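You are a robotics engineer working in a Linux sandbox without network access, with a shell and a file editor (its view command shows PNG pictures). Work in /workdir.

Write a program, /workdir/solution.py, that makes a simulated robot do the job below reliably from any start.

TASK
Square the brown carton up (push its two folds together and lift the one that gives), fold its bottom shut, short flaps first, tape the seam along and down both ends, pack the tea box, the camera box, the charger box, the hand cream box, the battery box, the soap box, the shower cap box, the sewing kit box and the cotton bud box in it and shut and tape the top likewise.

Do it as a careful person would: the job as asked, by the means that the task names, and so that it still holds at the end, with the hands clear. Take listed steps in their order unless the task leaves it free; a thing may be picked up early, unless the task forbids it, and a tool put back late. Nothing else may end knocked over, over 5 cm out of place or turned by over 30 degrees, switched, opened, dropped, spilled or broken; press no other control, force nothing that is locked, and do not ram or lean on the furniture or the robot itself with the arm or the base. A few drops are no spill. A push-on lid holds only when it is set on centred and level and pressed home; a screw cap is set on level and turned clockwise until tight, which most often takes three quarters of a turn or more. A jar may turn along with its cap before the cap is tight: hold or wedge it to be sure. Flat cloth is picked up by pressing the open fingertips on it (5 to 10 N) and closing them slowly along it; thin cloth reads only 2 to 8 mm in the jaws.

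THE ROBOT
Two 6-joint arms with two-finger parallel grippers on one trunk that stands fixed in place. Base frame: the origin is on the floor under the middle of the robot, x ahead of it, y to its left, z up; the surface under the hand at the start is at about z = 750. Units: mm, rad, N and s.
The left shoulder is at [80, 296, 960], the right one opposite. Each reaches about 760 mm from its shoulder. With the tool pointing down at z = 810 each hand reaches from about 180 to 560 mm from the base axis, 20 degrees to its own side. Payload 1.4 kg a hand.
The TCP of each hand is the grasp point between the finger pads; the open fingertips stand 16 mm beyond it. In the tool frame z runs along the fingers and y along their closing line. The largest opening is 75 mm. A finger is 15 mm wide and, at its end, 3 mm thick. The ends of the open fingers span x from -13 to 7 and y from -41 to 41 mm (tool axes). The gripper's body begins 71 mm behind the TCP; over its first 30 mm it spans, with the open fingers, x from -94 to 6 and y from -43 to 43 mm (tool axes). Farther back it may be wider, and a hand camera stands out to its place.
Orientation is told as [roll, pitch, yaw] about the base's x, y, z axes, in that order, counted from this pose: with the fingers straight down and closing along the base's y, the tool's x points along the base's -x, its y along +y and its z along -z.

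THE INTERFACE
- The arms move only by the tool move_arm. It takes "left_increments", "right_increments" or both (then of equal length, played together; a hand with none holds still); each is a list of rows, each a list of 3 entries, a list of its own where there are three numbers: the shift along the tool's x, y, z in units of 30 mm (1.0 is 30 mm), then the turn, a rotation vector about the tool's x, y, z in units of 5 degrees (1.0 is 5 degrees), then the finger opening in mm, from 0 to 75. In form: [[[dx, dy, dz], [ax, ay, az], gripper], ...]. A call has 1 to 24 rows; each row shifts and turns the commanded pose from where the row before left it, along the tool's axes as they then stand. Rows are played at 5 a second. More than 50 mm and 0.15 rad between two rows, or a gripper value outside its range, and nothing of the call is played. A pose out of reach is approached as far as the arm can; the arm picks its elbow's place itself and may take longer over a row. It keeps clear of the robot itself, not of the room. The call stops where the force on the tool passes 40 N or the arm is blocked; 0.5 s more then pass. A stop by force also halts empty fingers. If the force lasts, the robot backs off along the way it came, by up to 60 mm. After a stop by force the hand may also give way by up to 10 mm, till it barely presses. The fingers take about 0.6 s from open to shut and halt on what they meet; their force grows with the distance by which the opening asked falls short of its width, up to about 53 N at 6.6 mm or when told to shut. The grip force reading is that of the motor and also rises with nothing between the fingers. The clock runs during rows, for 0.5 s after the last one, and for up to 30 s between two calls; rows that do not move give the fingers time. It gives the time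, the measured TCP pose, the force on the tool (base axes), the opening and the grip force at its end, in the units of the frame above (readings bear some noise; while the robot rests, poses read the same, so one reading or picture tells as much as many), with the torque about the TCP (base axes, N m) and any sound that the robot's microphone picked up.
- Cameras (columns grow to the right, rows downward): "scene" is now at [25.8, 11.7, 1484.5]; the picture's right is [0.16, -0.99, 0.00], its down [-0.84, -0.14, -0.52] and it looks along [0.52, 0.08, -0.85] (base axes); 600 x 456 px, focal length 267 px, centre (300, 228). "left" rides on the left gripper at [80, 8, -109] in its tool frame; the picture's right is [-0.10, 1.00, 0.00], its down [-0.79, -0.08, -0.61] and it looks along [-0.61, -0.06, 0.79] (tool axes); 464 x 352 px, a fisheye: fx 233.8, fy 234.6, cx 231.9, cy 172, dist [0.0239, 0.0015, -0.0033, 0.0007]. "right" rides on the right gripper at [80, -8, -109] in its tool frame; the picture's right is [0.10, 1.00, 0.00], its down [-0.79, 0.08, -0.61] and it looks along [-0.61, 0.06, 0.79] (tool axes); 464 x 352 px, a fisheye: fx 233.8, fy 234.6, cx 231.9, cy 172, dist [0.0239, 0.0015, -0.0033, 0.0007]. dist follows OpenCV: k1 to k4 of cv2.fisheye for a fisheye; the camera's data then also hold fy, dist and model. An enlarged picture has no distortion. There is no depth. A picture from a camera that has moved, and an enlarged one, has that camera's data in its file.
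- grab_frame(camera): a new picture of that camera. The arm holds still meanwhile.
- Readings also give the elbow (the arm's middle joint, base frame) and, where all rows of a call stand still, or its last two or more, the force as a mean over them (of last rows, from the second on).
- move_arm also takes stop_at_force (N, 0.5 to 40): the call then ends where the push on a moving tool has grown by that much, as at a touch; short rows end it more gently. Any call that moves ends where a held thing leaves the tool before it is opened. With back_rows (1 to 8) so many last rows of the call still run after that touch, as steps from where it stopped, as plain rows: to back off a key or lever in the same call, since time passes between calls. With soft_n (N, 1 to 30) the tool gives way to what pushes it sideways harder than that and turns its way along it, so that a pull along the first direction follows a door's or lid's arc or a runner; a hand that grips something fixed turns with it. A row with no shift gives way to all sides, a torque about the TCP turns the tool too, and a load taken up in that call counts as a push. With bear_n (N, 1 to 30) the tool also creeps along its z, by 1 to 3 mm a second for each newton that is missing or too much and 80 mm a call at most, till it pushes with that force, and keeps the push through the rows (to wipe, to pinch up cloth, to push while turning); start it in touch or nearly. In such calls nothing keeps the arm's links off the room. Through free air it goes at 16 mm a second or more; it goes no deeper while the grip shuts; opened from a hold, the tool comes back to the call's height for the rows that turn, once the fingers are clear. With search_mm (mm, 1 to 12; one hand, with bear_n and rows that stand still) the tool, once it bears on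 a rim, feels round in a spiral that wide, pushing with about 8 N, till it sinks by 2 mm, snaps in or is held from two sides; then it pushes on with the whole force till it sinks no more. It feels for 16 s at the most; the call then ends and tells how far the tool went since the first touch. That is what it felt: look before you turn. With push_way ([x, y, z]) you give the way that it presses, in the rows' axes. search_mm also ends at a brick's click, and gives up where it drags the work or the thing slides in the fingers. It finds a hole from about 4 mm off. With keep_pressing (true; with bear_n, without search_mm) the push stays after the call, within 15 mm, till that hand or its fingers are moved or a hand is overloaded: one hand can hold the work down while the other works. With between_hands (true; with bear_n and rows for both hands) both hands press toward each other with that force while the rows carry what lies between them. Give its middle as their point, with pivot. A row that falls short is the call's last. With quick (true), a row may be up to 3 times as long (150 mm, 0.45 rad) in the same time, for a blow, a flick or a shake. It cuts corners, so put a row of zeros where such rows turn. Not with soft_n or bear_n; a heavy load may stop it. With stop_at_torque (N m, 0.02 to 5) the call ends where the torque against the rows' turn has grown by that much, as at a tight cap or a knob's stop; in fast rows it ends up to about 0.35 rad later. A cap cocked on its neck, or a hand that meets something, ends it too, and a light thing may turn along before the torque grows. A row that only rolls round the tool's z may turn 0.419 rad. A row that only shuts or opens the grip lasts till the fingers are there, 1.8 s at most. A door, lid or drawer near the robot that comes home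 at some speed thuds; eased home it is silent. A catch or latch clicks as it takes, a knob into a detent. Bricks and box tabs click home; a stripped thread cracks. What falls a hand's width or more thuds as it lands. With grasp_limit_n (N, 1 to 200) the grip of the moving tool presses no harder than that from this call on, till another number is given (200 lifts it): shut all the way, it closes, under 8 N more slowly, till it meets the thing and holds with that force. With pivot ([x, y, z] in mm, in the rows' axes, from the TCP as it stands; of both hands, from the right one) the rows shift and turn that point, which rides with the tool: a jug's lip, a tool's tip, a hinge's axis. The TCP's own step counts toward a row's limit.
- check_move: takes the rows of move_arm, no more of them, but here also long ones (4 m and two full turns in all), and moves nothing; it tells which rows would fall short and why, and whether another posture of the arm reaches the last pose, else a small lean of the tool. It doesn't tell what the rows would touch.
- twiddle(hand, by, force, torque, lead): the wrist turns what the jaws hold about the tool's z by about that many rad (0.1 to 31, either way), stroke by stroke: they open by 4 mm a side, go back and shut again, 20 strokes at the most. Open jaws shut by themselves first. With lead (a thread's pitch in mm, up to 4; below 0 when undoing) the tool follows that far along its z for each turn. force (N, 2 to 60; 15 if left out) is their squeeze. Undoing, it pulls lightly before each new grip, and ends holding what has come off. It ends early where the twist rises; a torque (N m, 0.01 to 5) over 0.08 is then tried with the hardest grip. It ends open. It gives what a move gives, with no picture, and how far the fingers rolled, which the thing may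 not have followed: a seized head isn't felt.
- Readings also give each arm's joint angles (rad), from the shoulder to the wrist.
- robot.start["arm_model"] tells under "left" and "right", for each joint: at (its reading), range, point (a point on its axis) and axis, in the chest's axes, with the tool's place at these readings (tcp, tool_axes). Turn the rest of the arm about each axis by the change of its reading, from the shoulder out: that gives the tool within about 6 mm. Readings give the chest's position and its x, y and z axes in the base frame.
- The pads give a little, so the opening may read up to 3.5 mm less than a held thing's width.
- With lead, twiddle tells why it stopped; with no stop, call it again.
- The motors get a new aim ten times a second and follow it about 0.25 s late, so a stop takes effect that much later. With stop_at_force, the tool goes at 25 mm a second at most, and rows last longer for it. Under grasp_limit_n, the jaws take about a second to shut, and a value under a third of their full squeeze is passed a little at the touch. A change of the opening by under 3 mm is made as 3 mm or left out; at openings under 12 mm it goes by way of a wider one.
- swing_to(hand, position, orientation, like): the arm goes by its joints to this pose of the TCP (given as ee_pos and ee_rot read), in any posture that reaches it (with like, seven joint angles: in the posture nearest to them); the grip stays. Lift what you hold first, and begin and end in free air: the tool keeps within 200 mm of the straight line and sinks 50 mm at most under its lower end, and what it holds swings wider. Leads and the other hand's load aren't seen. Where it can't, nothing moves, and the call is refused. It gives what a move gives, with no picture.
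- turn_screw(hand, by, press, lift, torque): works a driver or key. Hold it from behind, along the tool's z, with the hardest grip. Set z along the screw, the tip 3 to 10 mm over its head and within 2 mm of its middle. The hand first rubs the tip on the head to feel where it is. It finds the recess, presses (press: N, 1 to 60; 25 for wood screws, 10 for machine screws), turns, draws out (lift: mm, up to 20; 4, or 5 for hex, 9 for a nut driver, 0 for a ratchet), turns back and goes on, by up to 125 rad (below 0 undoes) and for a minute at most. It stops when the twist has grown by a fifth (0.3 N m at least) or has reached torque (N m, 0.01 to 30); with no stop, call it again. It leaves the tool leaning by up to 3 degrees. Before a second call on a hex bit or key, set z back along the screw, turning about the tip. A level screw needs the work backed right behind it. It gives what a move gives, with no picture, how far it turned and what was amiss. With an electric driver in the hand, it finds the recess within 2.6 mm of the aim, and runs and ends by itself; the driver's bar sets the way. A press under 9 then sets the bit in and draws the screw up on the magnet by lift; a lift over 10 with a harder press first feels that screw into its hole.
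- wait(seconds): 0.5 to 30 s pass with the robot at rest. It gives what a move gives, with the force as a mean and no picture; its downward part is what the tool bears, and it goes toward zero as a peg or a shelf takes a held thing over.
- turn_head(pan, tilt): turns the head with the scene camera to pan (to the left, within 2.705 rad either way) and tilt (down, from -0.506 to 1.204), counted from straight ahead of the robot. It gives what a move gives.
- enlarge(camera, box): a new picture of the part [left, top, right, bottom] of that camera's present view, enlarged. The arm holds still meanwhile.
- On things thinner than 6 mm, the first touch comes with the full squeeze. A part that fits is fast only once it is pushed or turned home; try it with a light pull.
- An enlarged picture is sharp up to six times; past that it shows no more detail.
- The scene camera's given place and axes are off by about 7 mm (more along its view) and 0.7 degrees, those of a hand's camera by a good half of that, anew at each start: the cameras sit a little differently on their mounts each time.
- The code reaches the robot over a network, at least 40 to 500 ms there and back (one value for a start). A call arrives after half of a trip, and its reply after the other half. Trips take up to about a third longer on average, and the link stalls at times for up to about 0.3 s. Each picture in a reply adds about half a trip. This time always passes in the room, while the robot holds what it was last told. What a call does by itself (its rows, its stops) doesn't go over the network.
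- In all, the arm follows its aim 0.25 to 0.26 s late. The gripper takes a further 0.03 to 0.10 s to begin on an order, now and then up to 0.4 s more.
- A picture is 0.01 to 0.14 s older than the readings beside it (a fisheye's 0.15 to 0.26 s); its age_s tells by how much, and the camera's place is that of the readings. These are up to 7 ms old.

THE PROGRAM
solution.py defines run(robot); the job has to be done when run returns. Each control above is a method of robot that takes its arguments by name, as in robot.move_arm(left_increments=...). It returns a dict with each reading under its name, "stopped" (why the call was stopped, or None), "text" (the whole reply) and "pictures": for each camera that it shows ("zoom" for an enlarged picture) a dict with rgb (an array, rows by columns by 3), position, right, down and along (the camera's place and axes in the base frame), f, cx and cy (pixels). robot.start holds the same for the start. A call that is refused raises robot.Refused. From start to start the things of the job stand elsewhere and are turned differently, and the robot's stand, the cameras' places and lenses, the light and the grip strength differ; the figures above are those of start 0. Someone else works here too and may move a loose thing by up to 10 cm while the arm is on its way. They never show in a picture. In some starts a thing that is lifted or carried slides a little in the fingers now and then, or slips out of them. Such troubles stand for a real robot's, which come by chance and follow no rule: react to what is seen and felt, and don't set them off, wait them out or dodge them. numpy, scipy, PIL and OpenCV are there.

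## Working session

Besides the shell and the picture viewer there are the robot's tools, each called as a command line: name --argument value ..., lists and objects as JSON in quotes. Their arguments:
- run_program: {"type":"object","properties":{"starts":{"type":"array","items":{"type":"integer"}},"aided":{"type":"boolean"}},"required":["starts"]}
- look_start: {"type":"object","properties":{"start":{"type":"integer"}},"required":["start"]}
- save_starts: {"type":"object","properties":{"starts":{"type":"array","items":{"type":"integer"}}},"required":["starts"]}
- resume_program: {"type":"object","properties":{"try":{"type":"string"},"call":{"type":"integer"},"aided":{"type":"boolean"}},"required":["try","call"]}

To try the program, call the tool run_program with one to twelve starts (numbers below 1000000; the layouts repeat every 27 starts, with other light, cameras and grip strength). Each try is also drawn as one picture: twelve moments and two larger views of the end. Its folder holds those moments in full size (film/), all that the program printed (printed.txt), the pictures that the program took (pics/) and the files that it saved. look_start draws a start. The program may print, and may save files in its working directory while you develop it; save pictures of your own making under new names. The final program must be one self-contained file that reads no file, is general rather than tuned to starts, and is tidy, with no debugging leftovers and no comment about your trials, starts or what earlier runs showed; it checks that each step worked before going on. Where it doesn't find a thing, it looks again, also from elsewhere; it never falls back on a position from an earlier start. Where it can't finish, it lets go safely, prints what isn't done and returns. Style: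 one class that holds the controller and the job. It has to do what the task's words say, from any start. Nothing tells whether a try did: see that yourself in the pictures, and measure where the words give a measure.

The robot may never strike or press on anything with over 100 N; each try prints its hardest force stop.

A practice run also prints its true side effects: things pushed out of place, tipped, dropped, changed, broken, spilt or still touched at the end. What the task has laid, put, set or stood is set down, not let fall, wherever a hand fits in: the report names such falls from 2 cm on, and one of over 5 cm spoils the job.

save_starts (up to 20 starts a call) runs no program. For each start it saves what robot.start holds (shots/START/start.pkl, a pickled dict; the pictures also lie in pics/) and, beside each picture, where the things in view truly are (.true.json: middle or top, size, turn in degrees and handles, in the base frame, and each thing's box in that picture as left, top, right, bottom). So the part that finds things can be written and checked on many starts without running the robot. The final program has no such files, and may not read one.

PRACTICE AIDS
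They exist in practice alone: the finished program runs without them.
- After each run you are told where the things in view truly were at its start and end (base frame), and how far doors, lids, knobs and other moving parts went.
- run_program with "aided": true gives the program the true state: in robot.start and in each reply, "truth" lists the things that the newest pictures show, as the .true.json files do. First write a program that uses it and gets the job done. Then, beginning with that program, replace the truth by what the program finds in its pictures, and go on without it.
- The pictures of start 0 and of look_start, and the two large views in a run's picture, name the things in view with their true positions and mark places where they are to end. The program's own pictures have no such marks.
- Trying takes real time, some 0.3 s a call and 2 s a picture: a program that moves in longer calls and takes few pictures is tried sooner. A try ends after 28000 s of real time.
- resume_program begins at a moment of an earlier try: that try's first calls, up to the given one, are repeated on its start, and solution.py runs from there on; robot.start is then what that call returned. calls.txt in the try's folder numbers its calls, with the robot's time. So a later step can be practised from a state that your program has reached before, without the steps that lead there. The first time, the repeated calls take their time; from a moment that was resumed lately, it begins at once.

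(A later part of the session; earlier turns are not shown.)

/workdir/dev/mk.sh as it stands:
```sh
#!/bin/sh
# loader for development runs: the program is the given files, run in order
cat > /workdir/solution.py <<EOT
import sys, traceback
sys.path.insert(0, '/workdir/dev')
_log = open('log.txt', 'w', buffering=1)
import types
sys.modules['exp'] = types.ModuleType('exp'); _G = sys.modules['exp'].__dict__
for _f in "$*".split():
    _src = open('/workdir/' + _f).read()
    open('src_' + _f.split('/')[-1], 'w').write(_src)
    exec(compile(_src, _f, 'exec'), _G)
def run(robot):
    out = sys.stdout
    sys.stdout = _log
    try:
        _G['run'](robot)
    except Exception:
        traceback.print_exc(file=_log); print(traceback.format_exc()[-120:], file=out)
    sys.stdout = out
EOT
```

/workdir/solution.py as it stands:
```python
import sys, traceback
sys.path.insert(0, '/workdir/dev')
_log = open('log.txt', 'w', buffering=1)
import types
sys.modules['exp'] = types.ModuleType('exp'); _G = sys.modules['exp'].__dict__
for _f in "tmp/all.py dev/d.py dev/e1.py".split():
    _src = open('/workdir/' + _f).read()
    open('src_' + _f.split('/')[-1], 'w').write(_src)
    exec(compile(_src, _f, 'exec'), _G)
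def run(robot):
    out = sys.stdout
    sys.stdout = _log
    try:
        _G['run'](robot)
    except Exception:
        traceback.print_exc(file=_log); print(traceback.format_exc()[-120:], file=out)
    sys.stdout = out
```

```bash
cd /workdir && cat src/g_run.py && cat dev/d.py && cat lg.sh
```

```text
    # ---------------------------------------------------------------- the whole job

    def let_go(self, hand):
        """Sets down what a hand holds, opens it and takes it clear."""
        self.move(**{hand: way(*self.pose(hand))})
        if hand in self.taken and self.opening(hand) > 10:
            self.put_back(hand)
        else:
            self.forget(hand)
            self.move(**{hand: [way(grip=max(40, self.want[hand][2])), self.withdrawn(hand, 45)]})
        self.rise(hand)

    def attempt(self, step):
        """Tries a step up to four times, with the hands taken clear after each failure. Whether it worked."""
        troubles = RuntimeError, ValueError, self.robot.Refused
        for again in range(4):
            try:
                if again and self.squared:
                    self.see_anew()
                step()
                return True
            except troubles as trouble:
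                self.report_trouble()
                print('Trouble:', trouble)
            for hand in RIGHT, LEFT:
                with suppress(*troubles):
                    self.let_go(hand)
        return False

    def work(self):
        steps = {'finding the things': self.take_stock,
                 'laying the tape gun ready': self.set_gun_aside,
                 'clearing the work area': self.clear_work_area,
                 'squaring the carton': self.open_carton,
                 'shutting and taping the bottom': lambda: self.close(*BOTTOM_PLACE),
                 'turning the carton over': self.turn_over,
                 'packing the boxes': self.pack,
                 'shutting and taping the top': lambda: self.close(*TOP_PLACE)}
        undone = list(steps)
        while undone and self.attempt(steps[undone[0]]):
            undone.pop(0)
        if self.gun_home and not self.attempt(lambda: self.shift_gun(*self.gun_home)):
            undone.append('putting the tape gun back')
        print('Not done: ' + ', '.join(undone) + '.' if undone else 'The carton is packed and taped.')


def run(robot):
    Packer(robot).work()
import sys, pickle, glob, time, os
np.set_printoptions(precision=1,suppress=True,linewidth=200)
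class Dev(Packer):
    def __init__(s,robot,resume=None,old=None):
        s.T={}; s.n=0; s.cam=None
        Packer.__init__(s,robot)
        s.note(robot.start)
        if resume=='auto':
            import pickle
            key=(round(robot.start['t'],1),tuple(robot.start['left_ee_pos']),tuple(robot.start['right_ee_pos'])); resume=None
            if 'DRY' in globals(): f=DRYCK
            else: f=max((f for f in glob.glob(f'/workdir/runs/1*/ck_*_*.pkl')+glob.glob(f'/workdir/runs/2*/ck_*_*.pkl') if abs(float(f[:-4].split('_')[-1])-key[0])<2 and np.allclose(pickle.load(open(f,'rb'))['key'],key[1]+key[2],atol=2)),key=os.path.getmtime)
            s.__dict__.update(pickle.load(open(f,'rb'))); s.tr=0; s.n0=s.n
        if resume:
            s.__dict__.update(pickle.load(open(glob.glob(f'/workdir/runs/{resume[0]:03d}_*{resume[2] if len(resume)>2 else ""}/ck_{resume[1]}.pkl')[0],'rb')))
        if old:
            cmd,grip,mem,s.n,s.T=pickle.load(open(glob.glob(f'/workdir/runs/{old[0]:03d}_*/ck_{old[1]}.pkl')[0],'rb')); s.cam=mem.get('cam')
            s.sent={h:tuple(cmd[h][:2]) for h in HANDS}; s.want={h:way(*cmd[h][:2],grip[h]) for h in HANDS}
    def note(s,r):
        for t in r.get('truth') or []: s.T[t['name']]=t
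        if r.get('pictures'): s.lasttruth=r.get('truth') or []
        if 'scene' in r.get('pictures',{}): s.cam={k:v for k,v in r['pictures']['scene'].items() if k!='rgb'}
    def call(s,c,**a):
        r=Packer.call(s,c,**a); s.n+=1; s.note(r)
        if r.get('stopped'): print('STOP',s.n,r['stopped'][:110])
        for l in r['text'].split('\n'):
            if not l.startswith(('t:','left_','right_','chest','head pan','heard','left joints','right joints','stopped','stops so')) and c=='move_arm' and l.strip(): print('TEXT',s.n,l[:200])
        return r
    def ck(s,tag=''):
        s.key=(*s.reading['left_ee_pos'],*s.reading['right_ee_pos']); s.stage=tag
        pickle.dump({k:v for k,v in s.__dict__.items() if k not in('robot','reading','last')},open(f'ck_{s.n}_{round(s.reading["t"],1)}.pkl','wb')); print('--ck',s.n,tag,'t',s.reading['t'])
    def view_of(s,c,pic):
        v=Packer.view_of(s,c,pic); s.last=(c,pic,v.position,v.axes,np.packbits(v.clear>0)); return v
    def keep(s,kind,*a): pickle.dump((s.last,getattr(s,'table_tint',None),a),open(f'v_{s.n:04d}_{kind}.pkl','wb'))
    def report(s,g,box,seen,score):
        t=s.T.get(g.name+' box'); s.keep('box',g,box,seen,t)
        print(f"{s.n} {g.name[:5]} {g.hand[0]} {'grasp' if g.width else 'pull'} c={g.cost:.0f} pitch={np.degrees(np.arcsin(-g.R[2,2])):.0f} at={box.centre.round()} d={(seen.centre-box.centre).round()},{seen.yaw-box.yaw:.0f} sc={score:.1f}",t and f"true={(seen.centre-t['centre']).round()},{wrap(seen.yaw-t['yaw'],180):.0f} tilt={t.get('tilt')}")
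    def report_carton(s,x,fit):
        st,f=fit[2:]
        out=''; tr=None
        if s.reading.get('truth') or s.T:
            s.T={t['name']:t for t in s.lasttruth}|{k:v for k,v in s.T.items() if 'carton' not in k}
            if any('brown carton' in k for k in s.T):
                oo,R,sh,n=s.tcarton(); c=oo+R@vec(85*cos(sh),0,86*sin(sh)); ax=R[:,2]@(Z if st[0] else heading(f[3]))
                tr=(c,bearing(R[:,0])+90,sh if ax>0 else 180-sh); out=f'err={(f[:2]-c[:2]).round()} {f[3]-tr[1]:.1f} sh{f[4]-tr[2]:.0f}'
        s.keep('carton',st,x,f,tr); print(f'{s.n} carton',*f[[0,1,3,4,5,6,7,8] if sum(abs(f[5:]))>2 else [0,1,3,4]].round().astype(int),'SL'[st[0]],f'q={fit.quality:.2f}',out,end=''); s.ang2()
    def calibrate(s,sv):
        print('sightings',[len(sv[h][0]) for h in HANDS],[bool(sv[h][1].any()) for h in HANDS]); Packer.calibrate(s,sv)
        print('cal',*[np.degrees(s.offset[h]) for h in HANDS],*s.mount.values())
        if s.T: print('world',np.mean([b.centre-s.T[n+' box']['centre'] for n,b in s.boxes.items() if n+' box' in s.T],0))
    def brief(s,h=None):
        if h:
            e=s.pose(h)[0]-s.want[h][0]
            if norm(e)>3.5: print('    err',sys._getframe(1).f_code.co_name,e.round(),'op',s.opening(h))
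            return
        for h in HANDS:
            p,R=s.pose(h); c,C=s.want[h][:2]; d=p+R@s.contact[h]-s.origin; e=p+R@s.contact[h]-c-C@s.contact[h]; A=np.c_[s.u,s.v,Z]
            if abs(d@s.u)<260: print(f'{h[0]} tip={(d@A).round()} err={(e@A).round()} op={s.opening(h)}',end=' ')
        print()
    def show(s,*hs,tag=''):
        for h in hs or HANDS:
            p,R=s.pose(h); c,C=s.want[h][:2]
            print(f"{tag} {h[0]} p={p} err={p-c} {np.degrees(rotvec(R@C.T))} F={s.reading[h+'_wrist_force']} op={s.opening(h)}")
    def pic(s,c='scene'): return s.call('grab_frame',camera=c)['pictures'][c]
    def zo(s,P,w=130):
        from vis import proj
        if s.cam is None: s.pic()
        u=np.clip(proj(s.cam,P),[w,w*.76],[600-w,456-w*.76]); s.T={k:v for k,v in s.T.items() if 'carton' not in k}
        s.call('enlarge',camera='scene',box=[int(b) for b in(u[0]-w,u[1]-w*.76,u[0]+w,u[1]+w*.76)]); s.ang()
    def ang(s):
        print('   ',{''.join(w[0] for w in n.replace('brown carton ','').replace('back','Back').split()):round(t['now']) for n,t in sorted(s.T.items()) if 'now' in t}, [s.T['brown carton'][k] for k in('centre','yaw','tilt')] if 'brown carton' in s.T else None,[x[7:] for x in s.sounds]); s.sounds=[]

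    # ---- truth in place of vision
    def fresh(s,P=None,w=150):
        s.T={k:v for k,v in s.T.items() if 'carton' not in k}
        if P is None: s.pic()
        else:
            from vis import proj
            if s.cam is None: s.pic()
            u=np.clip(proj(s.cam,P),[w,w*.76],[600-w,456-w*.76]); s.call('enlarge',camera='scene',box=[int(b) for b in(u[0]-w,u[1]-w*.76,u[0]+w,u[1]+w*.76)])
    def tcarton(s):
        """front wall centre, axes (u, toward top flaps, inward), shear"""
        T={k.replace('brown carton','').strip():t for k,t in s.T.items() if 'brown carton' in k}
        def res(x):
            R=Rotation.from_rotvec(x[3:6]).as_matrix(); t=vec(cos(x[6]*50),0,sin(x[6]*50)); A=vec(-120,0,2); B=vec(120,0,2); n=vec(t[2],0,-t[0])
            W={'front':ZERO,'right':B+85*t+1.8*n,'left':A+85*t-1.8*n,'back':(A+B)/2+170*t+vec(0,0,1.8+6*cos(x[6]*50)**8)}; out=[]; w=lambda p:x[:3]*100+R@p
            for k,e in T.items():
                p=k.split()
                if k=='': out.append(w(ZERO)-e['centre'])
                elif k=='inside': out.append(w(vec(0,-45,86))-e['top'])
                elif p[1]=='wall':
                    out+=[w(W[p[0]])-e['centre'],.7*(w({'right':B,'left':A+170*t,'back':B+170*t}[p[0]])-e['pivot'])]
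                else: out.append(w(W[p[0]]+Y*(1 if p[1]=='top' else -1)*(46.6 if p[0] in('left','right') else 51))-e['pivot'])
                if 'axis' in e:
                    d={'wall':Y,'front':X,'back':X,'left':t,'right':t}['wall' if p[1]=='wall' else p[0]]; out.append(60*np.cross(R@d,e['axis']))
                if 'yaw' in e: out.append([60*sin(bearing(R[:,0])-e['yaw'])])
                if k.endswith('wall') and 'now' in e: out.append([3*(x[6]*50-(180-e['now'] if p[0]=='back' else e['now']))])
            return np.concatenate(out)
        best=min((least_squares(res,np.r_[4.5,-1,8.5,rotvec(turn(Z,-90)@turn(X,-a)),b]) for a,b in((0,.04),(0,1.5),(90,1.7),(180,1.8),(270,1.8))),key=lambda r:r.cost); x=best.x
        return x[:3]*100,Rotation.from_rotvec(x[3:6]).as_matrix(),x[6]*50,len(T)
    def where(s,P=None,w=150,tag=''):
        s.fresh(P,w); o,R,sh,n=s.tcarton(); c=o+R@vec(85*cos(sh),0,86*sin(sh))
        print(f'  {tag} mid=%d,%d,%d'%tuple(c),f'y{bearing(R[:,0])+90:.0f} phi{np.degrees(np.arctan2(-R[2,1],R[2,2]))%360:.0f} r{np.degrees(R[2,0]):.0f} sh{sh:.0f}',end=''); s.ang2(); return o,R,sh,c
    def ang2(s):
        print('',*[''.join(w[0] for w in n.replace('brown carton ','').replace('back','Back').split()[:2])+str(round(t['now'])) for n,t in sorted(s.T.items()) if 'now' in t and 'flap' in n and abs(t['now'])>3],*[x[7:] for x in s.sounds]); s.sounds=[]
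    def report_gun(s,p,yaw,m):
        t={t['name']:t for t in s.lasttruth}.get('blue tape gun') if getattr(s,'lasttruth',0) else None
        s.keep('gun',[p+ring(r,np.arange(0,361,10))@turn(Z,-yaw) for r in(37.5,55)]+[p+np.array([[-108,-11,15],[12,-11,15],[12,11,15],[-108,11,15],[-108,-11,15]])@turn(Z,-yaw)])
        print(s.n,'gun',p[:2].round(),round(yaw),f'm={m:.2f}',t and f"err={(p-t['handles'][0]-48*heading(t['yaw']))[:2].round()} {yaw-t['yaw']:.0f} tilt={t['tilt']}")
    def note_(s,tag):
        if getattr(s,'quiet',0): return
        o=s.where(s.origin if s.origin[2]>800 else None,130,tag=f'{s.n} {tag}')
        if s.origin[2]>800 and tag not in('turning','near','squeezed') and norm((o[3]-s.origin)[:2])>45: raise RuntimeError('carton moved')
    def troller(s):
        if not s.T or s.quiet: return
        s.T.pop('blue tape gun',0); s.pic(); s.T.get('blue tape gun') or s.pic('right')
        if 'blue tape gun' not in s.T: return
        t=s.T['blue tape gun']; d=vec(*t['centre'])-t['handles'][0]
        p,R=s.pose(RIGHT); n=unit(R[:,2]-unit(d)*(unit(d)@R[:,2])); e=unit(d); f=np.cross(n,e)
        ang=np.degrees(np.arctan2(17.7,93.7)); a=e*cos(ang)+f*sin(ang); b=e*sin(ang)-f*cos(ang)
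        r=vec(*t['centre'])+141*a-50*b; A=np.c_[s.u,s.v,Z]
        print('  roller true',(r-s.origin)@A,'read',(p+R@s.contact[RIGHT]-s.origin)@A); return r,p+R@ROLLER
    def report_roller(s,x,m):
        p,R=s.pose(RIGHT); s.keep('gun',[p+(x+12*heading(np.arange(0,361,10))-26*Z)@R.T]); print(s.n,'roller',x-ROLLER,'m=%.2f'%m,'seen',(p+R@x-s.origin)@np.c_[s.u,s.v,Z]); s.troller()
    def roll(s,*a):
        t=s.tr; s.tr=0; r=Packer.roll(s,*a); s.tr=t; print(s.n,'lays',r,*[x[7:] for x in s.sounds],end=' '); s.sounds=[]; s.brief(); return r
    def report_tape(s,h,c): s.keep('gun',[]); print(s.n,'tape heard',h,'covered %.2f'%c)
    def report_trouble(s):
        import traceback
        print('TROUBLE',s.n,*['%s:%d'%(f.name,f.lineno) for f in traceback.extract_tb(sys.exc_info()[2]) if 'all.py' in f.filename][1:])
    def report_packed(s):
        if not s.T: return
        s.zoom(s.origin,150); A=np.c_[s.u,s.v,Z]
        print('  in:',*['%s %d,%d,%d y%d t%d'%(t['name'][:4],*(vec(*t['centre'])-s.origin)@A+(0,0,91.6),wrap(t['yaw']-s.yaw+90,180),t.get('tilt',0)) for t in s.lasttruth if t['name'].endswith(' box') and t['name'][:-4] not in s.boxes],*[x[7:] for x in s.sounds],sep=' | '); s.sounds=[]
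    def force(s,h):
        q=inverse(h,*s.read_pose(h))[0]; d=inverse(h,*s.sent[h])[0]-q
        J=np.stack([give(h,q[None],e[None],s.contact[h])[0] for e in np.eye(3)],1)
        F=np.linalg.lstsq(J/LAG[:,None],d/LAG,rcond=None)[0]; A=np.c_[s.u,s.v,Z]
        print('   ',h[0],'defl',np.degrees(d),'F',F@A,'read',vec(*s.reading[h+'_wrist_force'])@A)
    def trace(s,on=True,pics=()):
        """print the tips after every move"""
        s.tr=on
    def move(s,*a,**k):
        Packer.move(s,*a,**k)
        if getattr(s,'tr',0):
            f=sys._getframe(1)
            if f.f_code.co_name=='swing': f=f.f_back
            A=np.c_[s.u,s.v,Z]; o=f'{s.n} {f.f_code.co_name[:9]}'
            for h in HANDS:
                if h in k:
                    p,R=s.pose(h); c,C=s.want[h][:2]; d=p+R@s.contact[h]-s.origin; e=p+R@s.contact[h]-c-C@s.contact[h]
                    o+=' %s %d,%d,%d e%d,%d,%d F%d,%d,%d o%.0f'%(h[0].upper(),*(d@A).round(),*(e@A).round(),*(vec(*s.reading[h+'_wrist_force'])@A).round(),s.opening(h))
            print(o,*[x[7:] for x in s.sounds]); s.sounds=[]
            if s.tr==2: s.where(s.origin,130)

def stages(robot,steps,stop=None,trace=(),quiet=()):
    """runs the named steps, from the checkpoint that this try was resumed at"""
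    s=Dev(robot,'auto' if robot.start['t']>0 or 'DRYCK' in globals() else None); names=[n for n,_ in steps]
    for n,f in steps[names.index(s.stage)+1 if hasattr(s,'stage') else 0:]:
        s.tr=((n in trace)+2*(n+'!' in trace))*('DRY' not in globals()); s.quiet=n in quiet; f(s); s.ck(n)
        if n==stop: break
#!/bin/sh
# lg.sh [from stage] [grep -v pattern] [max lines]: logs of the last run, after the named checkpoint
cd /workdir; n=$(ls runs | tail -1 | cut -d_ -f1)
for d in runs/${RUN:-$n}_*; do echo "== $d"; (if [ -n "$1" ] && grep -q "^--ck.* $1 " $d/log.txt; then sed -n "/^--ck.* $1 /,\$p" $d/log.txt; else cat $d/log.txt; fi) | grep -v "^  File\|^    .*[(~^]\|^Traceback\|${2:-zzzz}" | cut -c1-150 | tail -${3:-70}; done
```

```bash
cd /workdir && time python3 dry.py 9 2>&1 | tail -15 && dev/mk.sh tmp/all.py dev/d.py dev/e1.py
```

```text
han:l0 bat:l3 cot:r8 tea:l11 sho:l2 cot:l13   near crease 1247 right 0 cam fflap
  near fold_short_flaps 1284 right -20 wrist rflap
  near fold_short_flaps 1286 right -2 body rflap
  near fold_short_flaps 1287 right 4 body rflap
  near fold_long_flaps 1329 right 5 body bflap
  near swivel 1316 right -1 body fflap
  near fold_long_flaps 1351 left 0 body fflap
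  near fold_long_flaps 1353 right -2 body fflap
  lean drag 1072 left [  0. -30.   0.]
tea:l6 cam:l0 cha:l0 han:l4   lean way_in 1836 left [ -6. -18.  -0.]
bat:l0 soa:l1 soa:l2 sho:l8 sew:l5 cot:l12 The carton is packed and taped.
dry ok
real	0m7.276s
user	0m7.316s
sys	0m0.107s
```

run_program --starts '[1000,1001,1002,1003,1006,1007,1011,1009]' --aided true

```text
start 1000: the program ran to its end; ended at 1160 s after 739 calls; force stops 0; side effects: none; picture: runs/119_start1000/film.png
truly, at the start (base frame, mm): tea box middle [409.0, 318.0, 773.0], turned -147.0 degrees; brown carton inside top [425.0, -60.0, 838.0], turned -90.0 degrees; camera box middle [517.0, 304.0, 772.0], turned 94.0 degrees; charger box middle [616.0, 211.0, 767.0], turned -134.0 degrees; hand cream box middle [540.0, 130.0, 768.0], turned -87.0 degrees; battery box middle [711.0, -104.0, 764.0], turned -3.0 degrees; soap box middle [449.0, 214.0, 762.0], turned 11.0 degrees; shower cap box middle [713.0, 95.0, 762.0], turned -14.0 degrees; sewing kit box middle [340.0, 221.0, 760.0], turned 140.0 degrees; cotton bud box middle [660.0, -239.0, 761.0], turned 65.0 degrees; brown carton front bottom flap middle [376.0, -60.0, 752.0], turned to 0.0 degrees (shut 90.0, open 0.0); brown carton left bottom flap middle [380.0, -25.0, 759.0], turned to 0.0 degrees (shut 90.0, open 0.0); brown carton back bottom flap middle [376.0, -230.0, 762.0], turned to 0.0 degrees (shut 90.0, open 0.0); brown carton left wall middle [470.0, -25.0, 759.0], turned to 2.0 degrees (shut 90.0, open 0.0); brown carton back wall middle [470.0, -230.0, 762.0], turned to 178.0 degrees (shut 90.0, open 0.0); brown carton left top flap middle [560.0, -25.0, 759.0], turned to 0.0 degrees (shut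 90.0, open 0.0)
truly, at the end (base frame, mm): brown carton middle [501.0, -19.0, 802.0], turned -90.0 degrees; tea box middle [437.0, 30.0, 780.0], turned 90.0 degrees; brown carton inside top [414.0, -19.0, 758.0], turned -90.0 degrees; camera box middle [448.0, -51.0, 779.0], turned 90.0 degrees; charger box middle [616.0, 211.0, 767.0], turned -134.0 degrees; hand cream box middle [489.0, 434.0, 768.0], turned 17.0 degrees; battery box middle [601.0, 321.0, 764.0], turned -13.0 degrees; soap box middle [344.0, 415.0, 762.0], turned 21.0 degrees; shower cap box middle [659.0, 396.0, 762.0], turned 10.0 degrees; sewing kit box middle [340.0, 221.0, 760.0], turned 140.0 degrees; cotton bud box middle [583.0, 445.0, 761.0], turned 30.0 degrees; brown carton right top flap middle [415.0, -169.0, 884.0], turned to -36.5 degrees (shut 90.0, open 0.0); brown carton left top flap middle [413.0, 126.0, 884.0], turned to -37.1 degrees (shut 90.0, open 0.0); brown carton right wall middle [414.0, -144.0, 802.0], turned to 87.8 degrees (shut 90.0, open 0.0); brown carton back top flap middle [328.0, -25.0, 896.0], turned to 0.8 degrees (shut 90.0, open 0.0); blue tape gun middle [494.0, -464.0, 779.0], turned 2.0 degrees
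truly, parts that move: brown carton front bottom flap turns from 90 (shut) to 0 (open) degrees: 0 at the start, -1.5 to 90.3 on the way, 90.1 at the end; brown carton left bottom flap turns from 90 (shut) to 0 (open) degrees: 0 at the start, -2.9 to 93 on the way, 89.8 at the end; brown carton back bottom flap turns from 90 (shut) to 0 (open) degrees: 0 at the start, -1.9 to 90.3 on the way, 90.1 at the end; brown carton left wall turns from 90 (shut) to 0 (open) degrees: 2 at the start, 2 to 118.5 on the way, 87.8 at the end; brown carton back wall turns from 90 (shut) to 0 (open) degrees: 178 at the start, 61.5 to 178 on the way, 92.2 at the end; brown carton left top flap turns from 90 (shut) to 0 (open) degrees: 0 at the start, -41.1 to 1.3 on the way, -37.1 at the end; brown carton back top flap turns from 90 (shut) to 0 (open) degrees: 0 at the start, 0 to 0.8 on the way, 0.8 at the end; brown carton front top flap turns from 90 (shut) to 0 (open) degrees: 0 at the start, -1.2 to 1 on the way, -1.1 at the end

start 1001: the program ran to its end; ended at 257 s after 190 calls; force stops 1, the hardest at 40 N; side effects: post soap on the floor; post camera on the floor; post camera was dropped, not set down; post soap was dropped, not set down; post hand cream was dropped, not set down; camera box was let fall 99 cm into its place; picture: runs/119_start1001/film.png
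truly, at the start (base frame, mm): tea box middle [472.0, 274.0, 773.0], turned 117.0 degrees; brown carton inside top [455.0, -137.0, 838.0], turned -83.0 degrees; camera box middle [668.0, 70.0, 772.0], turned 149.0 degrees; charger box middle [589.0, 296.0, 767.0], turned -136.0 degrees; hand cream box middle [507.0, 61.0, 768.0], turned 39.0 degrees; battery box middle [697.0, -161.0, 764.0], turned -80.0 degrees; soap box middle [404.0, 134.0, 762.0], turned -99.0 degrees; shower cap box middle [693.0, -30.0, 762.0], turned 91.0 degrees; sewing kit box middle [715.0, 159.0, 760.0], turned 148.0 degrees; cotton bud box middle [731.0, -290.0, 761.0], turned -51.0 degrees; brown carton left bottom flap middle [406.0, -108.0, 759.0], turned to 0.0 degrees (shut 90.0, open 0.0); brown carton front bottom flap middle [406.0, -143.0, 752.0], turned to 0.0 degrees (shut 90.0, open 0.0); brown carton back bottom flap middle [428.0, -311.0, 762.0], turned to 0.0 degrees (shut 90.0, open 0.0); brown carton left wall middle [495.0, -96.0, 759.0], turned to 2.0 degrees (shut 90.0, open 0.0); brown carton back wall middle [521.0, -300.0, 762.0], turned to 178.0 degrees (shut 90.0, open 0.0); brown carton left top flap middle [584.0, -85.0, 759.0], turned to 0.0 degrees (shut 90.0, open 0.0)
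truly, at the end (base frame, mm): brown carton middle [499.0, -131.0, 752.0], turned -83.0 degrees; tea box middle [472.0, 274.0, 773.0], turned 117.0 degrees; brown carton inside top [455.0, -137.0, 838.0], turned -83.0 degrees; camera box middle [35.0, 434.0, 22.0], turned 165.0 degrees; charger box middle [589.0, 296.0, 767.0], turned -136.0 degrees; hand cream box middle [505.0, 391.0, 768.0], turned 1.0 degrees; battery box middle [697.0, -161.0, 764.0], turned -80.0 degrees; shower cap box middle [693.0, -30.0, 762.0], turned 91.0 degrees; sewing kit box middle [713.0, 156.0, 760.0], turned 152.0 degrees; cotton bud box middle [731.0, -290.0, 761.0], turned -51.0 degrees; brown carton back bottom flap middle [428.0, -311.0, 762.0], turned to 0.0 degrees (shut 90.0, open 0.0); brown carton back wall middle [521.0, -300.0, 762.0], turned to 178.0 degrees (shut 90.0, open 0.0); brown carton front bottom flap middle [406.0, -143.0, 752.0], turned to 0.0 degrees (shut 90.0, open 0.0); brown carton left bottom flap middle [406.0, -108.0, 759.0], turned to 0.0 degrees (shut 90.0, open 0.0); brown carton left wall middle [495.0, -96.0, 759.0], turned to 2.0 degrees (shut 90.0, open 0.0); brown carton back top flap middle [614.0, -288.0, 762.0], turned to 0.0 degrees (shut 90.0, open 0.0)
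truly, parts that move: brown carton left bottom flap turns from 90 (shut) to 0 (open) degrees: 0 at the start, 0 to 0 on the way, 0 at the end; brown carton front bottom flap turns from 90 (shut) to 0 (open) degrees: 0 at the start, 0 to 0 on the way, 0 at the end; brown carton back bottom flap turns from 90 (shut) to 0 (open) degrees: 0 at the start, 0 to 0 on the way, 0 at the end; brown carton left wall turns from 90 (shut) to 0 (open) degrees: 2 at the start, 2 to 2 on the way, 2 at the end; brown carton back wall turns from 90 (shut) to 0 (open) degrees: 178 at the start, 178 to 178 on the way, 178 at the end; brown carton left top flap turns from 90 (shut) to 0 (open) degrees: 0 at the start, 0 to 0 on the way, 0 at the end; brown carton front top flap turns from 90 (shut) to 0 (open) degrees: 0 at the start, 0 to 0 on the way, 0 at the end; brown carton back top flap turns from 90 (shut) to 0 (open) degrees: 0 at the start, 0 to 0 on the way, 0 at the end

start 1002: the program ran to its end; ended at 1318 s after 771 calls; force stops 0; side effects: none; picture: runs/119_start1002/film.png
truly, at the start (base frame, mm): tea box middle [506.0, 286.0, 773.0], turned -179.0 degrees; brown carton inside top [412.0, -115.0, 838.0], turned -102.0 degrees; camera box middle [460.0, 153.0, 772.0], turned 124.0 degrees; charger box middle [417.0, 258.0, 767.0], turned 179.0 degrees; hand cream box middle [543.0, 70.0, 768.0], turned -103.0 degrees; battery box middle [681.0, -39.0, 764.0], turned -83.0 degrees; soap box middle [344.0, 119.0, 762.0], turned -110.0 degrees; shower cap box middle [693.0, 107.0, 762.0], turned -89.0 degrees; sewing kit box middle [451.0, 62.0, 760.0], turned -100.0 degrees; cotton bud box middle [677.0, -156.0, 761.0], turned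 -143.0 degrees; brown carton front bottom flap middle [364.0, -104.0, 752.0], turned to 0.0 degrees (shut 90.0, open 0.0); brown carton left bottom flap middle [375.0, -71.0, 759.0], turned to 0.0 degrees (shut 90.0, open 0.0); brown carton back bottom flap middle [329.0, -271.0, 762.0], turned to 0.0 degrees (shut 90.0, open 0.0); brown carton left wall middle [463.0, -89.0, 759.0], turned to 2.0 degrees (shut 90.0, open 0.0); brown carton back wall middle [421.0, -290.0, 762.0], turned to 178.0 degrees (shut 90.0, open 0.0); brown carton left top flap middle [551.0, -108.0, 759.0], turned to 0.0 degrees (shut 90.0, open 0.0)
truly, at the end (base frame, mm): brown carton inside top [376.0, 361.0, 758.0], turned 0.0 degrees; sewing kit box middle [400.0, 300.0, 800.0], turned -1.0 degrees; cotton bud box middle [402.0, 313.0, 821.0], turned 171.0 degrees; brown carton left top flap middle [301.0, 363.0, 849.0], turned to 90.0 degrees (shut 90.0, open 0.0); brown carton back top flap middle [383.0, 318.0, 853.0], turned to 90.2 degrees (shut 90.0, open 0.0); brown carton front top flap middle [376.0, 405.0, 853.0], turned to 90.2 degrees (shut 90.0, open 0.0); brown carton right top flap middle [458.0, 360.0, 849.0], turned to 90.0 degrees (shut 90.0, open 0.0); brown carton left wall middle [257.0, 361.0, 802.0], turned to 87.8 degrees (shut 90.0, open 0.0); brown carton back wall middle [383.0, 275.0, 802.0], turned to 92.2 degrees (shut 90.0, open 0.0); brown carton back bottom flap middle [383.0, 318.0, 752.0], turned to 90.3 degrees (shut 90.0, open 0.0); brown carton right wall middle [501.0, 362.0, 802.0], turned to 87.8 degrees (shut 90.0, open 0.0); blue tape gun middle [529.0, -487.0, 779.0], turned -17.0 degrees
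truly, parts that move: brown carton front bottom flap turns from 90 (shut) to 0 (open) degrees: 0 at the start, -1.9 to 90.3 on the way, 90 at the end; brown carton left bottom flap turns from 90 (shut) to 0 (open) degrees: 0 at the start, -2.3 to 95.6 on the way, 89.7 at the end; brown carton back bottom flap turns from 90 (shut) to 0 (open) degrees: 0 at the start, -1.5 to 90.3 on the way, 90.3 at the end; brown carton left wall turns from 90 (shut) to 0 (open) degrees: 2 at the start, 2 to 119.9 on the way, 87.8 at the end; brown carton back wall turns from 90 (shut) to 0 (open) degrees: 178 at the start, 60.1 to 178 on the way, 92.2 at the end; brown carton left top flap turns from 90 (shut) to 0 (open) degrees: 0 at the start, -39.2 to 93.2 on the way, 90 at the end; brown carton back top flap turns from 90 (shut) to 0 (open) degrees: 0 at the start, -1.5 to 90.3 on the way, 90.2 at the end; brown carton front top flap turns from 90 (shut) to 0 (open) degrees: 0 at the start, -1.3 to 90.3 on the way, 90.2 at the end

start 1003: the program ran to its end; ended at 116 s after 110 calls; force stops 0; side effects: none; picture: runs/119_start1003/film.png
truly, at the start (base frame, mm): brown carton middle [325.0, -192.0, 752.0], turned -133.0 degrees; tea box middle [503.0, 205.0, 773.0], turned 114.0 degrees; brown carton inside top [293.0, -162.0, 838.0], turned -133.0 degrees; camera box middle [426.0, 61.0, 772.0], turned 149.0 degrees; charger box middle [469.0, -40.0, 767.0], turned -59.0 degrees; hand cream box middle [606.0, -175.0, 768.0], turned -141.0 degrees; battery box middle [466.0, -313.0, 764.0], turned -17.0 degrees; soap box middle [534.0, 76.0, 762.0], turned -106.0 degrees; shower cap box middle [559.0, -244.0, 762.0], turned -135.0 degrees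; sewing kit box middle [600.0, -15.0, 760.0], turned -98.0 degrees; cotton bud box middle [384.0, -407.0, 761.0], turned 65.0 degrees; brown carton back wall middle [210.0, -317.0, 762.0], turned to 178.0 degrees (shut 90.0, open 0.0); brown carton back top flap middle [278.0, -381.0, 762.0], turned to 0.0 degrees (shut 90.0, open 0.0); brown carton left wall middle [349.0, -167.0, 759.0], turned to 2.0 degrees (shut 90.0, open 0.0); brown carton front top flap middle [394.0, -256.0, 752.0], turned to 0.0 degrees (shut 90.0, open 0.0); brown carton back bottom flap middle [141.0, -253.0, 762.0], turned to 0.0 degrees (shut 90.0, open 0.0)
truly, at the end (base frame, mm): brown carton middle [325.0, -192.0, 752.0], turned -133.0 degrees; tea box middle [503.0, 205.0, 773.0], turned 114.0 degrees; brown carton inside top [293.0, -162.0, 838.0], turned -133.0 degrees; camera box middle [426.0, 61.0, 772.0], turned 149.0 degrees; charger box middle [469.0, -40.0, 767.0], turned -59.0 degrees; hand cream box middle [606.0, -175.0, 768.0], turned -141.0 degrees; battery box middle [466.0, -313.0, 764.0], turned -17.0 degrees; soap box middle [534.0, 76.0, 762.0], turned -106.0 degrees; shower cap box middle [559.0, -244.0, 762.0], turned -135.0 degrees; sewing kit box middle [600.0, -15.0, 760.0], turned -98.0 degrees; cotton bud box middle [384.0, -407.0, 761.0], turned 65.0 degrees; brown carton back top flap middle [278.0, -381.0, 762.0], turned to 0.0 degrees (shut 90.0, open 0.0); brown carton back wall middle [210.0, -317.0, 762.0], turned to 178.0 degrees (shut 90.0, open 0.0); brown carton front top flap middle [394.0, -256.0, 752.0], turned to 0.0 degrees (shut 90.0, open 0.0); brown carton left top flap middle [415.0, -228.0, 759.0], turned to 0.0 degrees (shut 90.0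, open 0.0); carton leaflet middle [547.0, -453.0, 883.0], turned -136.0 degrees
truly, parts that move: brown carton back wall turns from 90 (shut) to 0 (open) degrees: 178 at the start, 178 to 178 on the way, 178 at the end; brown carton back top flap turns from 90 (shut) to 0 (open) degrees: 0 at the start, 0 to 0 on the way, 0 at the end; brown carton left wall turns from 90 (shut) to 0 (open) degrees: 2 at the start, 2 to 2 on the way, 2 at the end; brown carton front top flap turns from 90 (shut) to 0 (open) degrees: 0 at the start, 0 to 0 on the way, 0 at the end; brown carton back bottom flap turns from 90 (shut) to 0 (open) degrees: 0 at the start, 0 to 0 on the way, 0 at the end; brown carton left top flap turns from 90 (shut) to 0 (open) degrees: 0 at the start, 0 to 0 on the way, 0 at the end; brown carton left bottom flap turns from 90 (shut) to 0 (open) degrees: 0 at the start, 0 to 0 on the way, 0 at the end; brown carton front bottom flap turns from 90 (shut) to 0 (open) degrees: 0 at the start, 0 to 0 on the way, 0 at the end

start 1006: the program ran to its end; ended at 1225 s after 716 calls; force stops 0; side effects: none; picture: runs/119_start1006/film.png
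truly, at the start (base frame, mm): brown carton middle [377.0, 15.0, 752.0], turned -93.0 degrees; tea box middle [345.0, 466.0, 773.0], turned 89.0 degrees; brown carton inside top [332.0, 18.0, 838.0], turned -93.0 degrees; camera box middle [368.0, 332.0, 772.0], turned 51.0 degrees; charger box middle [317.0, 197.0, 767.0], turned 23.0 degrees; hand cream box middle [515.0, 265.0, 768.0], turned -16.0 degrees; battery box middle [578.0, 1.0, 764.0], turned 157.0 degrees; soap box middle [460.0, 199.0, 762.0], turned -177.0 degrees; shower cap box middle [604.0, -103.0, 762.0], turned -86.0 degrees; sewing kit box middle [513.0, 354.0, 760.0], turned -74.0 degrees; cotton bud box middle [579.0, 162.0, 761.0], turned 39.0 degrees; blue tape gun middle [471.0, -356.0, 779.0], turned -19.0 degrees; brown carton right bottom flap middle [275.0, -184.0, 755.0], turned to -0.0 degrees (shut 90.0, open 0.0); brown carton right wall middle [365.0, -190.0, 755.0], turned to 2.0 degrees (shut 90.0, open 0.0); brown carton left bottom flap middle [289.0, 55.0, 759.0], turned to 0.0 degrees (shut 90.0, open 0.0); brown carton back bottom flap middle [273.0, -149.0, 762.0], turned to 0.0 degrees (shut 90.0, open 0.0)
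truly, at the end (base frame, mm): brown carton middle [633.0, -187.0, 802.0], turned -88.0 degrees; tea box middle [562.0, -123.0, 780.0], turned 95.0 degrees; camera box middle [578.0, -217.0, 779.0], turned -85.0 degrees; battery box middle [563.0, -115.0, 817.0], turned 97.0 degrees; shower cap box middle [577.0, -207.0, 813.0], turned -86.0 degrees; cotton bud box middle [513.0, -210.0, 821.0], turned -98.0 degrees; brown carton back top flap middle [460.0, -198.0, 896.0], turned to 1.1 degrees (shut 90.0, open 0.0); brown carton right top flap middle [548.0, -281.0, 877.0], turned to 50.5 degrees (shut 90.0, open 0.0); brown carton back wall middle [459.0, -198.0, 802.0], turned to 91.6 degrees (shut 90.0, open 0.0); blue tape gun middle [480.0, -368.0, 779.0], turned -20.0 degrees; brown carton right wall middle [550.0, -315.0, 802.0], turned to 88.4 degrees (shut 90.0, open 0.0); brown carton right bottom flap middle [548.0, -271.0, 755.0], turned to 89.7 degrees (shut 90.0, open 0.0); brown carton left top flap middle [541.0, -72.0, 892.0], turned to 0.9 degrees (shut 90.0, open 0.0); brown carton front top flap middle [633.0, -187.0, 896.0], turned to -0.9 degrees (shut 90.0, open 0.0); brown carton left wall middle [541.0, -71.0, 802.0], turned to 88.4 degrees (shut 90.0, open 0.0); brown carton front bottom flap middle [590.0, -189.0, 752.0], turned to 90.0 degrees (shut 90.0, open 0.0)
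truly, parts that move: brown carton right bottom flap turns from 90 (shut) to 0 (open) degrees: -0 at the start, -2.5 to 117 on the way, 89.7 at the end; brown carton right wall turns from 90 (shut) to 0 (open) degrees: 2 at the start, 2 to 88.4 on the way, 88.4 at the end; brown carton left bottom flap turns from 90 (shut) to 0 (open) degrees: 0 at the start, -3.1 to 90.8 on the way, 89.7 at the end; brown carton back bottom flap turns from 90 (shut) to 0 (open) degrees: 0 at the start, -1.5 to 90.3 on the way, 90 at the end; brown carton left wall turns from 90 (shut) to 0 (open) degrees: 2 at the start, 2 to 123.1 on the way, 88.4 at the end; brown carton back wall turns from 90 (shut) to 0 (open) degrees: 178 at the start, 56.9 to 178 on the way, 91.6 at the end; brown carton left top flap turns from 90 (shut) to 0 (open) degrees: 0 at the start, -41.3 to 28 on the way, 0.9 at the end; brown carton front bottom flap turns from 90 (shut) to 0 (open) degrees: 0 at the start, -1.5 to 90.3 on the way, 90 at the end

start 1007: the program ran to its end; ended at 1518 s after 941 calls; force stops 0; side effects: none; picture: runs/119_start1007/film.png
truly, at the start (base frame, mm): tea box middle [383.0, 261.0, 773.0], turned 163.0 degrees; brown carton inside top [398.0, -67.0, 838.0], turned -101.0 degrees; camera box middle [599.0, 287.0, 772.0], turned -130.0 degrees; charger box middle [672.0, 69.0, 767.0], turned 14.0 degrees; hand cream box middle [494.0, 118.0, 768.0], turned 50.0 degrees; battery box middle [703.0, -87.0, 764.0], turned -22.0 degrees; soap box middle [487.0, 230.0, 762.0], turned -118.0 degrees; shower cap box middle [592.0, 174.0, 762.0], turned 123.0 degrees; sewing kit box middle [700.0, 171.0, 760.0], turned 160.0 degrees; cotton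 bud box middle [648.0, -209.0, 761.0], turned 79.0 degrees; brown carton front bottom flap middle [350.0, -58.0, 752.0], turned to 0.0 degrees (shut 90.0, open 0.0); brown carton left bottom flap middle [360.0, -24.0, 759.0], turned to 0.0 degrees (shut 90.0, open 0.0); brown carton back bottom flap middle [319.0, -225.0, 762.0], turned to 0.0 degrees (shut 90.0, open 0.0); brown carton left wall middle [448.0, -40.0, 759.0], turned to 2.0 degrees (shut 90.0, open 0.0); brown carton back wall middle [411.0, -242.0, 762.0], turned to 178.0 degrees (shut 90.0, open 0.0); brown carton front top flap middle [534.0, -92.0, 752.0], turned to 0.0 degrees (shut 90.0, open 0.0)
truly, at the end (base frame, mm): brown carton middle [614.0, 21.0, 802.0], turned -46.0 degrees; cotton bud box middle [536.0, -81.0, 821.0], turned -41.0 degrees; brown carton back wall middle [492.0, -102.0, 802.0], turned to 91.7 degrees (shut 90.0, open 0.0); brown carton back top flap middle [523.0, -72.0, 853.0], turned to 90.2 degrees (shut 90.0, open 0.0); brown carton left wall middle [469.0, 47.0, 802.0], turned to 88.3 degrees (shut 90.0, open 0.0); brown carton left top flap middle [499.0, 17.0, 849.0], turned to 90.0 degrees (shut 90.0, open 0.0); brown carton right top flap middle [606.0, -98.0, 849.0], turned to 90.0 degrees (shut 90.0, open 0.0)
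truly, parts that move: brown carton front bottom flap turns from 90 (shut) to 0 (open) degrees: 0 at the start, -1.5 to 90.3 on the way, 90.1 at the end; brown carton left bottom flap turns from 90 (shut) to 0 (open) degrees: 0 at the start, -3 to 101.5 on the way, 89.8 at the end; brown carton back bottom flap turns from 90 (shut) to 0 (open) degrees: 0 at the start, -1.6 to 90.3 on the way, 90 at the end; brown carton left wall turns from 90 (shut) to 0 (open) degrees: 2 at the start, 2 to 120.1 on the way, 88.3 at the end; brown carton back wall turns from 90 (shut) to 0 (open) degrees: 178 at the start, 59.9 to 178 on the way, 91.7 at the end; brown carton front top flap turns from 90 (shut) to 0 (open) degrees: 0 at the start, -3.1 to 90.3 on the way, 90.2 at the end; brown carton left top flap turns from 90 (shut) to 0 (open) degrees: 0 at the start, -39.6 to 99.2 on the way, 90 at the end; brown carton back top flap turns from 90 (shut) to 0 (open) degrees: 0 at the start, 0 to 90.3 on the way, 90.2 at the end

start 1011: the program ran to its end; ended at 1616 s after 784 calls; force stops 0; side effects: none; picture: runs/119_start1011/film.png
truly, at the start (base frame, mm): tea box middle [466.0, 114.0, 773.0], turned 67.0 degrees; brown carton inside top [345.0, -134.0, 838.0], turned -95.0 degrees; camera box middle [637.0, 215.0, 772.0], turned 79.0 degrees; charger box middle [560.0, 106.0, 767.0], turned -64.0 degrees; hand cream box middle [633.0, 0.0, 768.0], turned 171.0 degrees; battery box middle [612.0, -67.0, 764.0], turned -8.0 degrees; soap box middle [328.0, 126.0, 762.0], turned -68.0 degrees; shower cap box middle [566.0, -294.0, 762.0], turned 160.0 degrees; sewing kit box middle [314.0, 276.0, 760.0], turned -55.0 degrees; cotton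 bud box middle [630.0, -161.0, 761.0], turned 120.0 degrees; brown carton front bottom flap middle [296.0, -130.0, 752.0], turned to 0.0 degrees (shut 90.0, open 0.0); brown carton back wall middle [375.0, -307.0, 762.0], turned to 178.0 degrees (shut 90.0, open 0.0); brown carton left wall middle [392.0, -103.0, 759.0], turned to 2.0 degrees (shut 90.0, open 0.0); brown carton left bottom flap middle [303.0, -95.0, 759.0], turned to 0.0 degrees (shut 90.0, open 0.0); brown carton back bottom flap middle [281.0, -299.0, 762.0], turned to 0.0 degrees (shut 90.0, open 0.0); brown carton front top flap middle [483.0, -146.0, 752.0], turned to 0.0 degrees (shut 90.0, open 0.0)
truly, at the end (base frame, mm): brown carton middle [602.0, 103.0, 802.0], turned -42.0 degrees; cotton bud box middle [520.0, -14.0, 820.0], turned 142.0 degrees; brown carton left wall middle [456.0, 119.0, 802.0], turned to 87.9 degrees (shut 90.0, open 0.0); brown carton left top flap middle [489.0, 91.0, 849.0], turned to 90.0 degrees (shut 90.0, open 0.0); blue tape gun middle [534.0, -526.0, 779.0], turned -19.0 degrees; brown carton front top flap middle [573.0, 71.0, 853.0], turned to 90.2 degrees (shut 90.0, open 0.0); brown carton back top flap middle [518.0, 3.0, 853.0], turned to 90.2 degrees (shut 90.0, open 0.0); brown carton back wall middle [489.0, -29.0, 802.0], turned to 92.1 degrees (shut 90.0, open 0.0)
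truly, parts that move: brown carton front bottom flap turns from 90 (shut) to 0 (open) degrees: 0 at the start, -0.2 to 90.3 on the way, 90 at the end; brown carton back wall turns from 90 (shut) to 0 (open) degrees: 178 at the start, 58 to 178 on the way, 92.1 at the end; brown carton left wall turns from 90 (shut) to 0 (open) degrees: 2 at the start, 2 to 122 on the way, 87.9 at the end; brown carton left bottom flap turns from 90 (shut) to 0 (open) degrees: 0 at the start, -1.8 to 92.8 on the way, 89.7 at the end; brown carton back bottom flap turns from 90 (shut) to 0 (open) degrees: 0 at the start, -1 to 90.3 on the way, 90 at the end; brown carton front top flap turns from 90 (shut) to 0 (open) degrees: 0 at the start, -0.9 to 90.3 on the way, 90.2 at the end; brown carton back top flap turns from 90 (shut) to 0 (open) degrees: 0 at the start, 0 to 90.3 on the way, 90.2 at the end; brown carton left top flap turns from 90 (shut) to 0 (open) degrees: 0 at the start, -100.4 to 90.4 on the way, 90 at the end

start 1009: the program ran to its end; ended at 1322 s after 773 calls; force stops 0; side effects: none; picture: runs/119_start1009/film.png
truly, at the start (base frame, mm): tea box middle [403.0, 135.0, 773.0], turned 112.0 degrees; brown carton inside top [482.0, -99.0, 838.0], turned -107.0 degrees; camera box middle [529.0, 211.0, 772.0], turned -148.0 degrees; charger box middle [496.0, 83.0, 767.0], turned -84.0 degrees; hand cream box middle [636.0, 192.0, 768.0], turned 23.0 degrees; battery box middle [759.0, -95.0, 764.0], turned -129.0 degrees; soap box middle [411.0, 292.0, 762.0], turned 92.0 degrees; shower cap box middle [617.0, 82.0, 762.0], turned 98.0 degrees; sewing kit box middle [697.0, 114.0, 760.0], turned -166.0 degrees; cotton bud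 box middle [735.0, -188.0, 761.0], turned 53.0 degrees; brown carton back bottom flap middle [386.0, -247.0, 762.0], turned to 0.0 degrees (shut 90.0, open 0.0); brown carton front bottom flap middle [434.0, -84.0, 752.0], turned to 0.0 degrees (shut 90.0, open 0.0); brown carton left bottom flap middle [448.0, -52.0, 759.0], turned to 0.0 degrees (shut 90.0, open 0.0); brown carton right bottom flap middle [379.0, -282.0, 755.0], turned to -0.0 degrees (shut 90.0, open 0.0); brown carton back wall middle [476.0, -274.0, 762.0], turned to 178.0 degrees (shut 90.0, open 0.0); brown carton left wall middle [534.0, -78.0, 759.0], turned to 2.0 degrees (shut 90.0, open 0.0)
truly, at the end (base frame, mm): brown carton middle [592.0, 97.0, 802.0], turned -40.0 degrees; cotton bud box middle [526.0, -22.0, 821.0], turned -38.0 degrees; brown carton left wall middle [444.0, 107.0, 802.0], turned to 88.4 degrees (shut 90.0, open 0.0); brown carton left top flap middle [478.0, 80.0, 849.0], turned to 90.0 degrees (shut 90.0, open 0.0); brown carton back wall middle [484.0, -39.0, 802.0], turned to 91.6 degrees (shut 90.0, open 0.0); brown carton front top flap middle [564.0, 64.0, 853.0], turned to 90.2 degrees (shut 90.0, open 0.0); brown carton left bottom flap middle [478.0, 80.0, 755.0], turned to 89.7 degrees (shut 90.0, open 0.0); brown carton back top flap middle [512.0, -6.0, 853.0], turned to 89.7 degrees (shut 90.0, open 0.0)
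truly, parts that move: brown carton back bottom flap turns from 90 (shut) to 0 (open) degrees: 0 at the start, -1.2 to 90.3 on the way, 90 at the end; brown carton front bottom flap turns from 90 (shut) to 0 (open) degrees: 0 at the start, -1.2 to 90 on the way, 90 at the end; brown carton left bottom flap turns from 90 (shut) to 0 (open) degrees: 0 at the start, -2 to 93.7 on the way, 89.7 at the end; brown carton right bottom flap turns from 90 (shut) to 0 (open) degrees: -0 at the start, -0.9 to 119.6 on the way, 89.7 at the end; brown carton back wall turns from 90 (shut) to 0 (open) degrees: 178 at the start, 61 to 178 on the way, 91.6 at the end; brown carton left wall turns from 90 (shut) to 0 (open) degrees: 2 at the start, 2 to 119 on the way, 88.4 at the end; brown carton back top flap turns from 90 (shut) to 0 (open) degrees: 0 at the start, 0 to 89.7 on the way, 89.7 at the end; brown carton left top flap turns from 90 (shut) to 0 (open) degrees: 0 at the start, -40.1 to 90 on the way, 90 at the end
```

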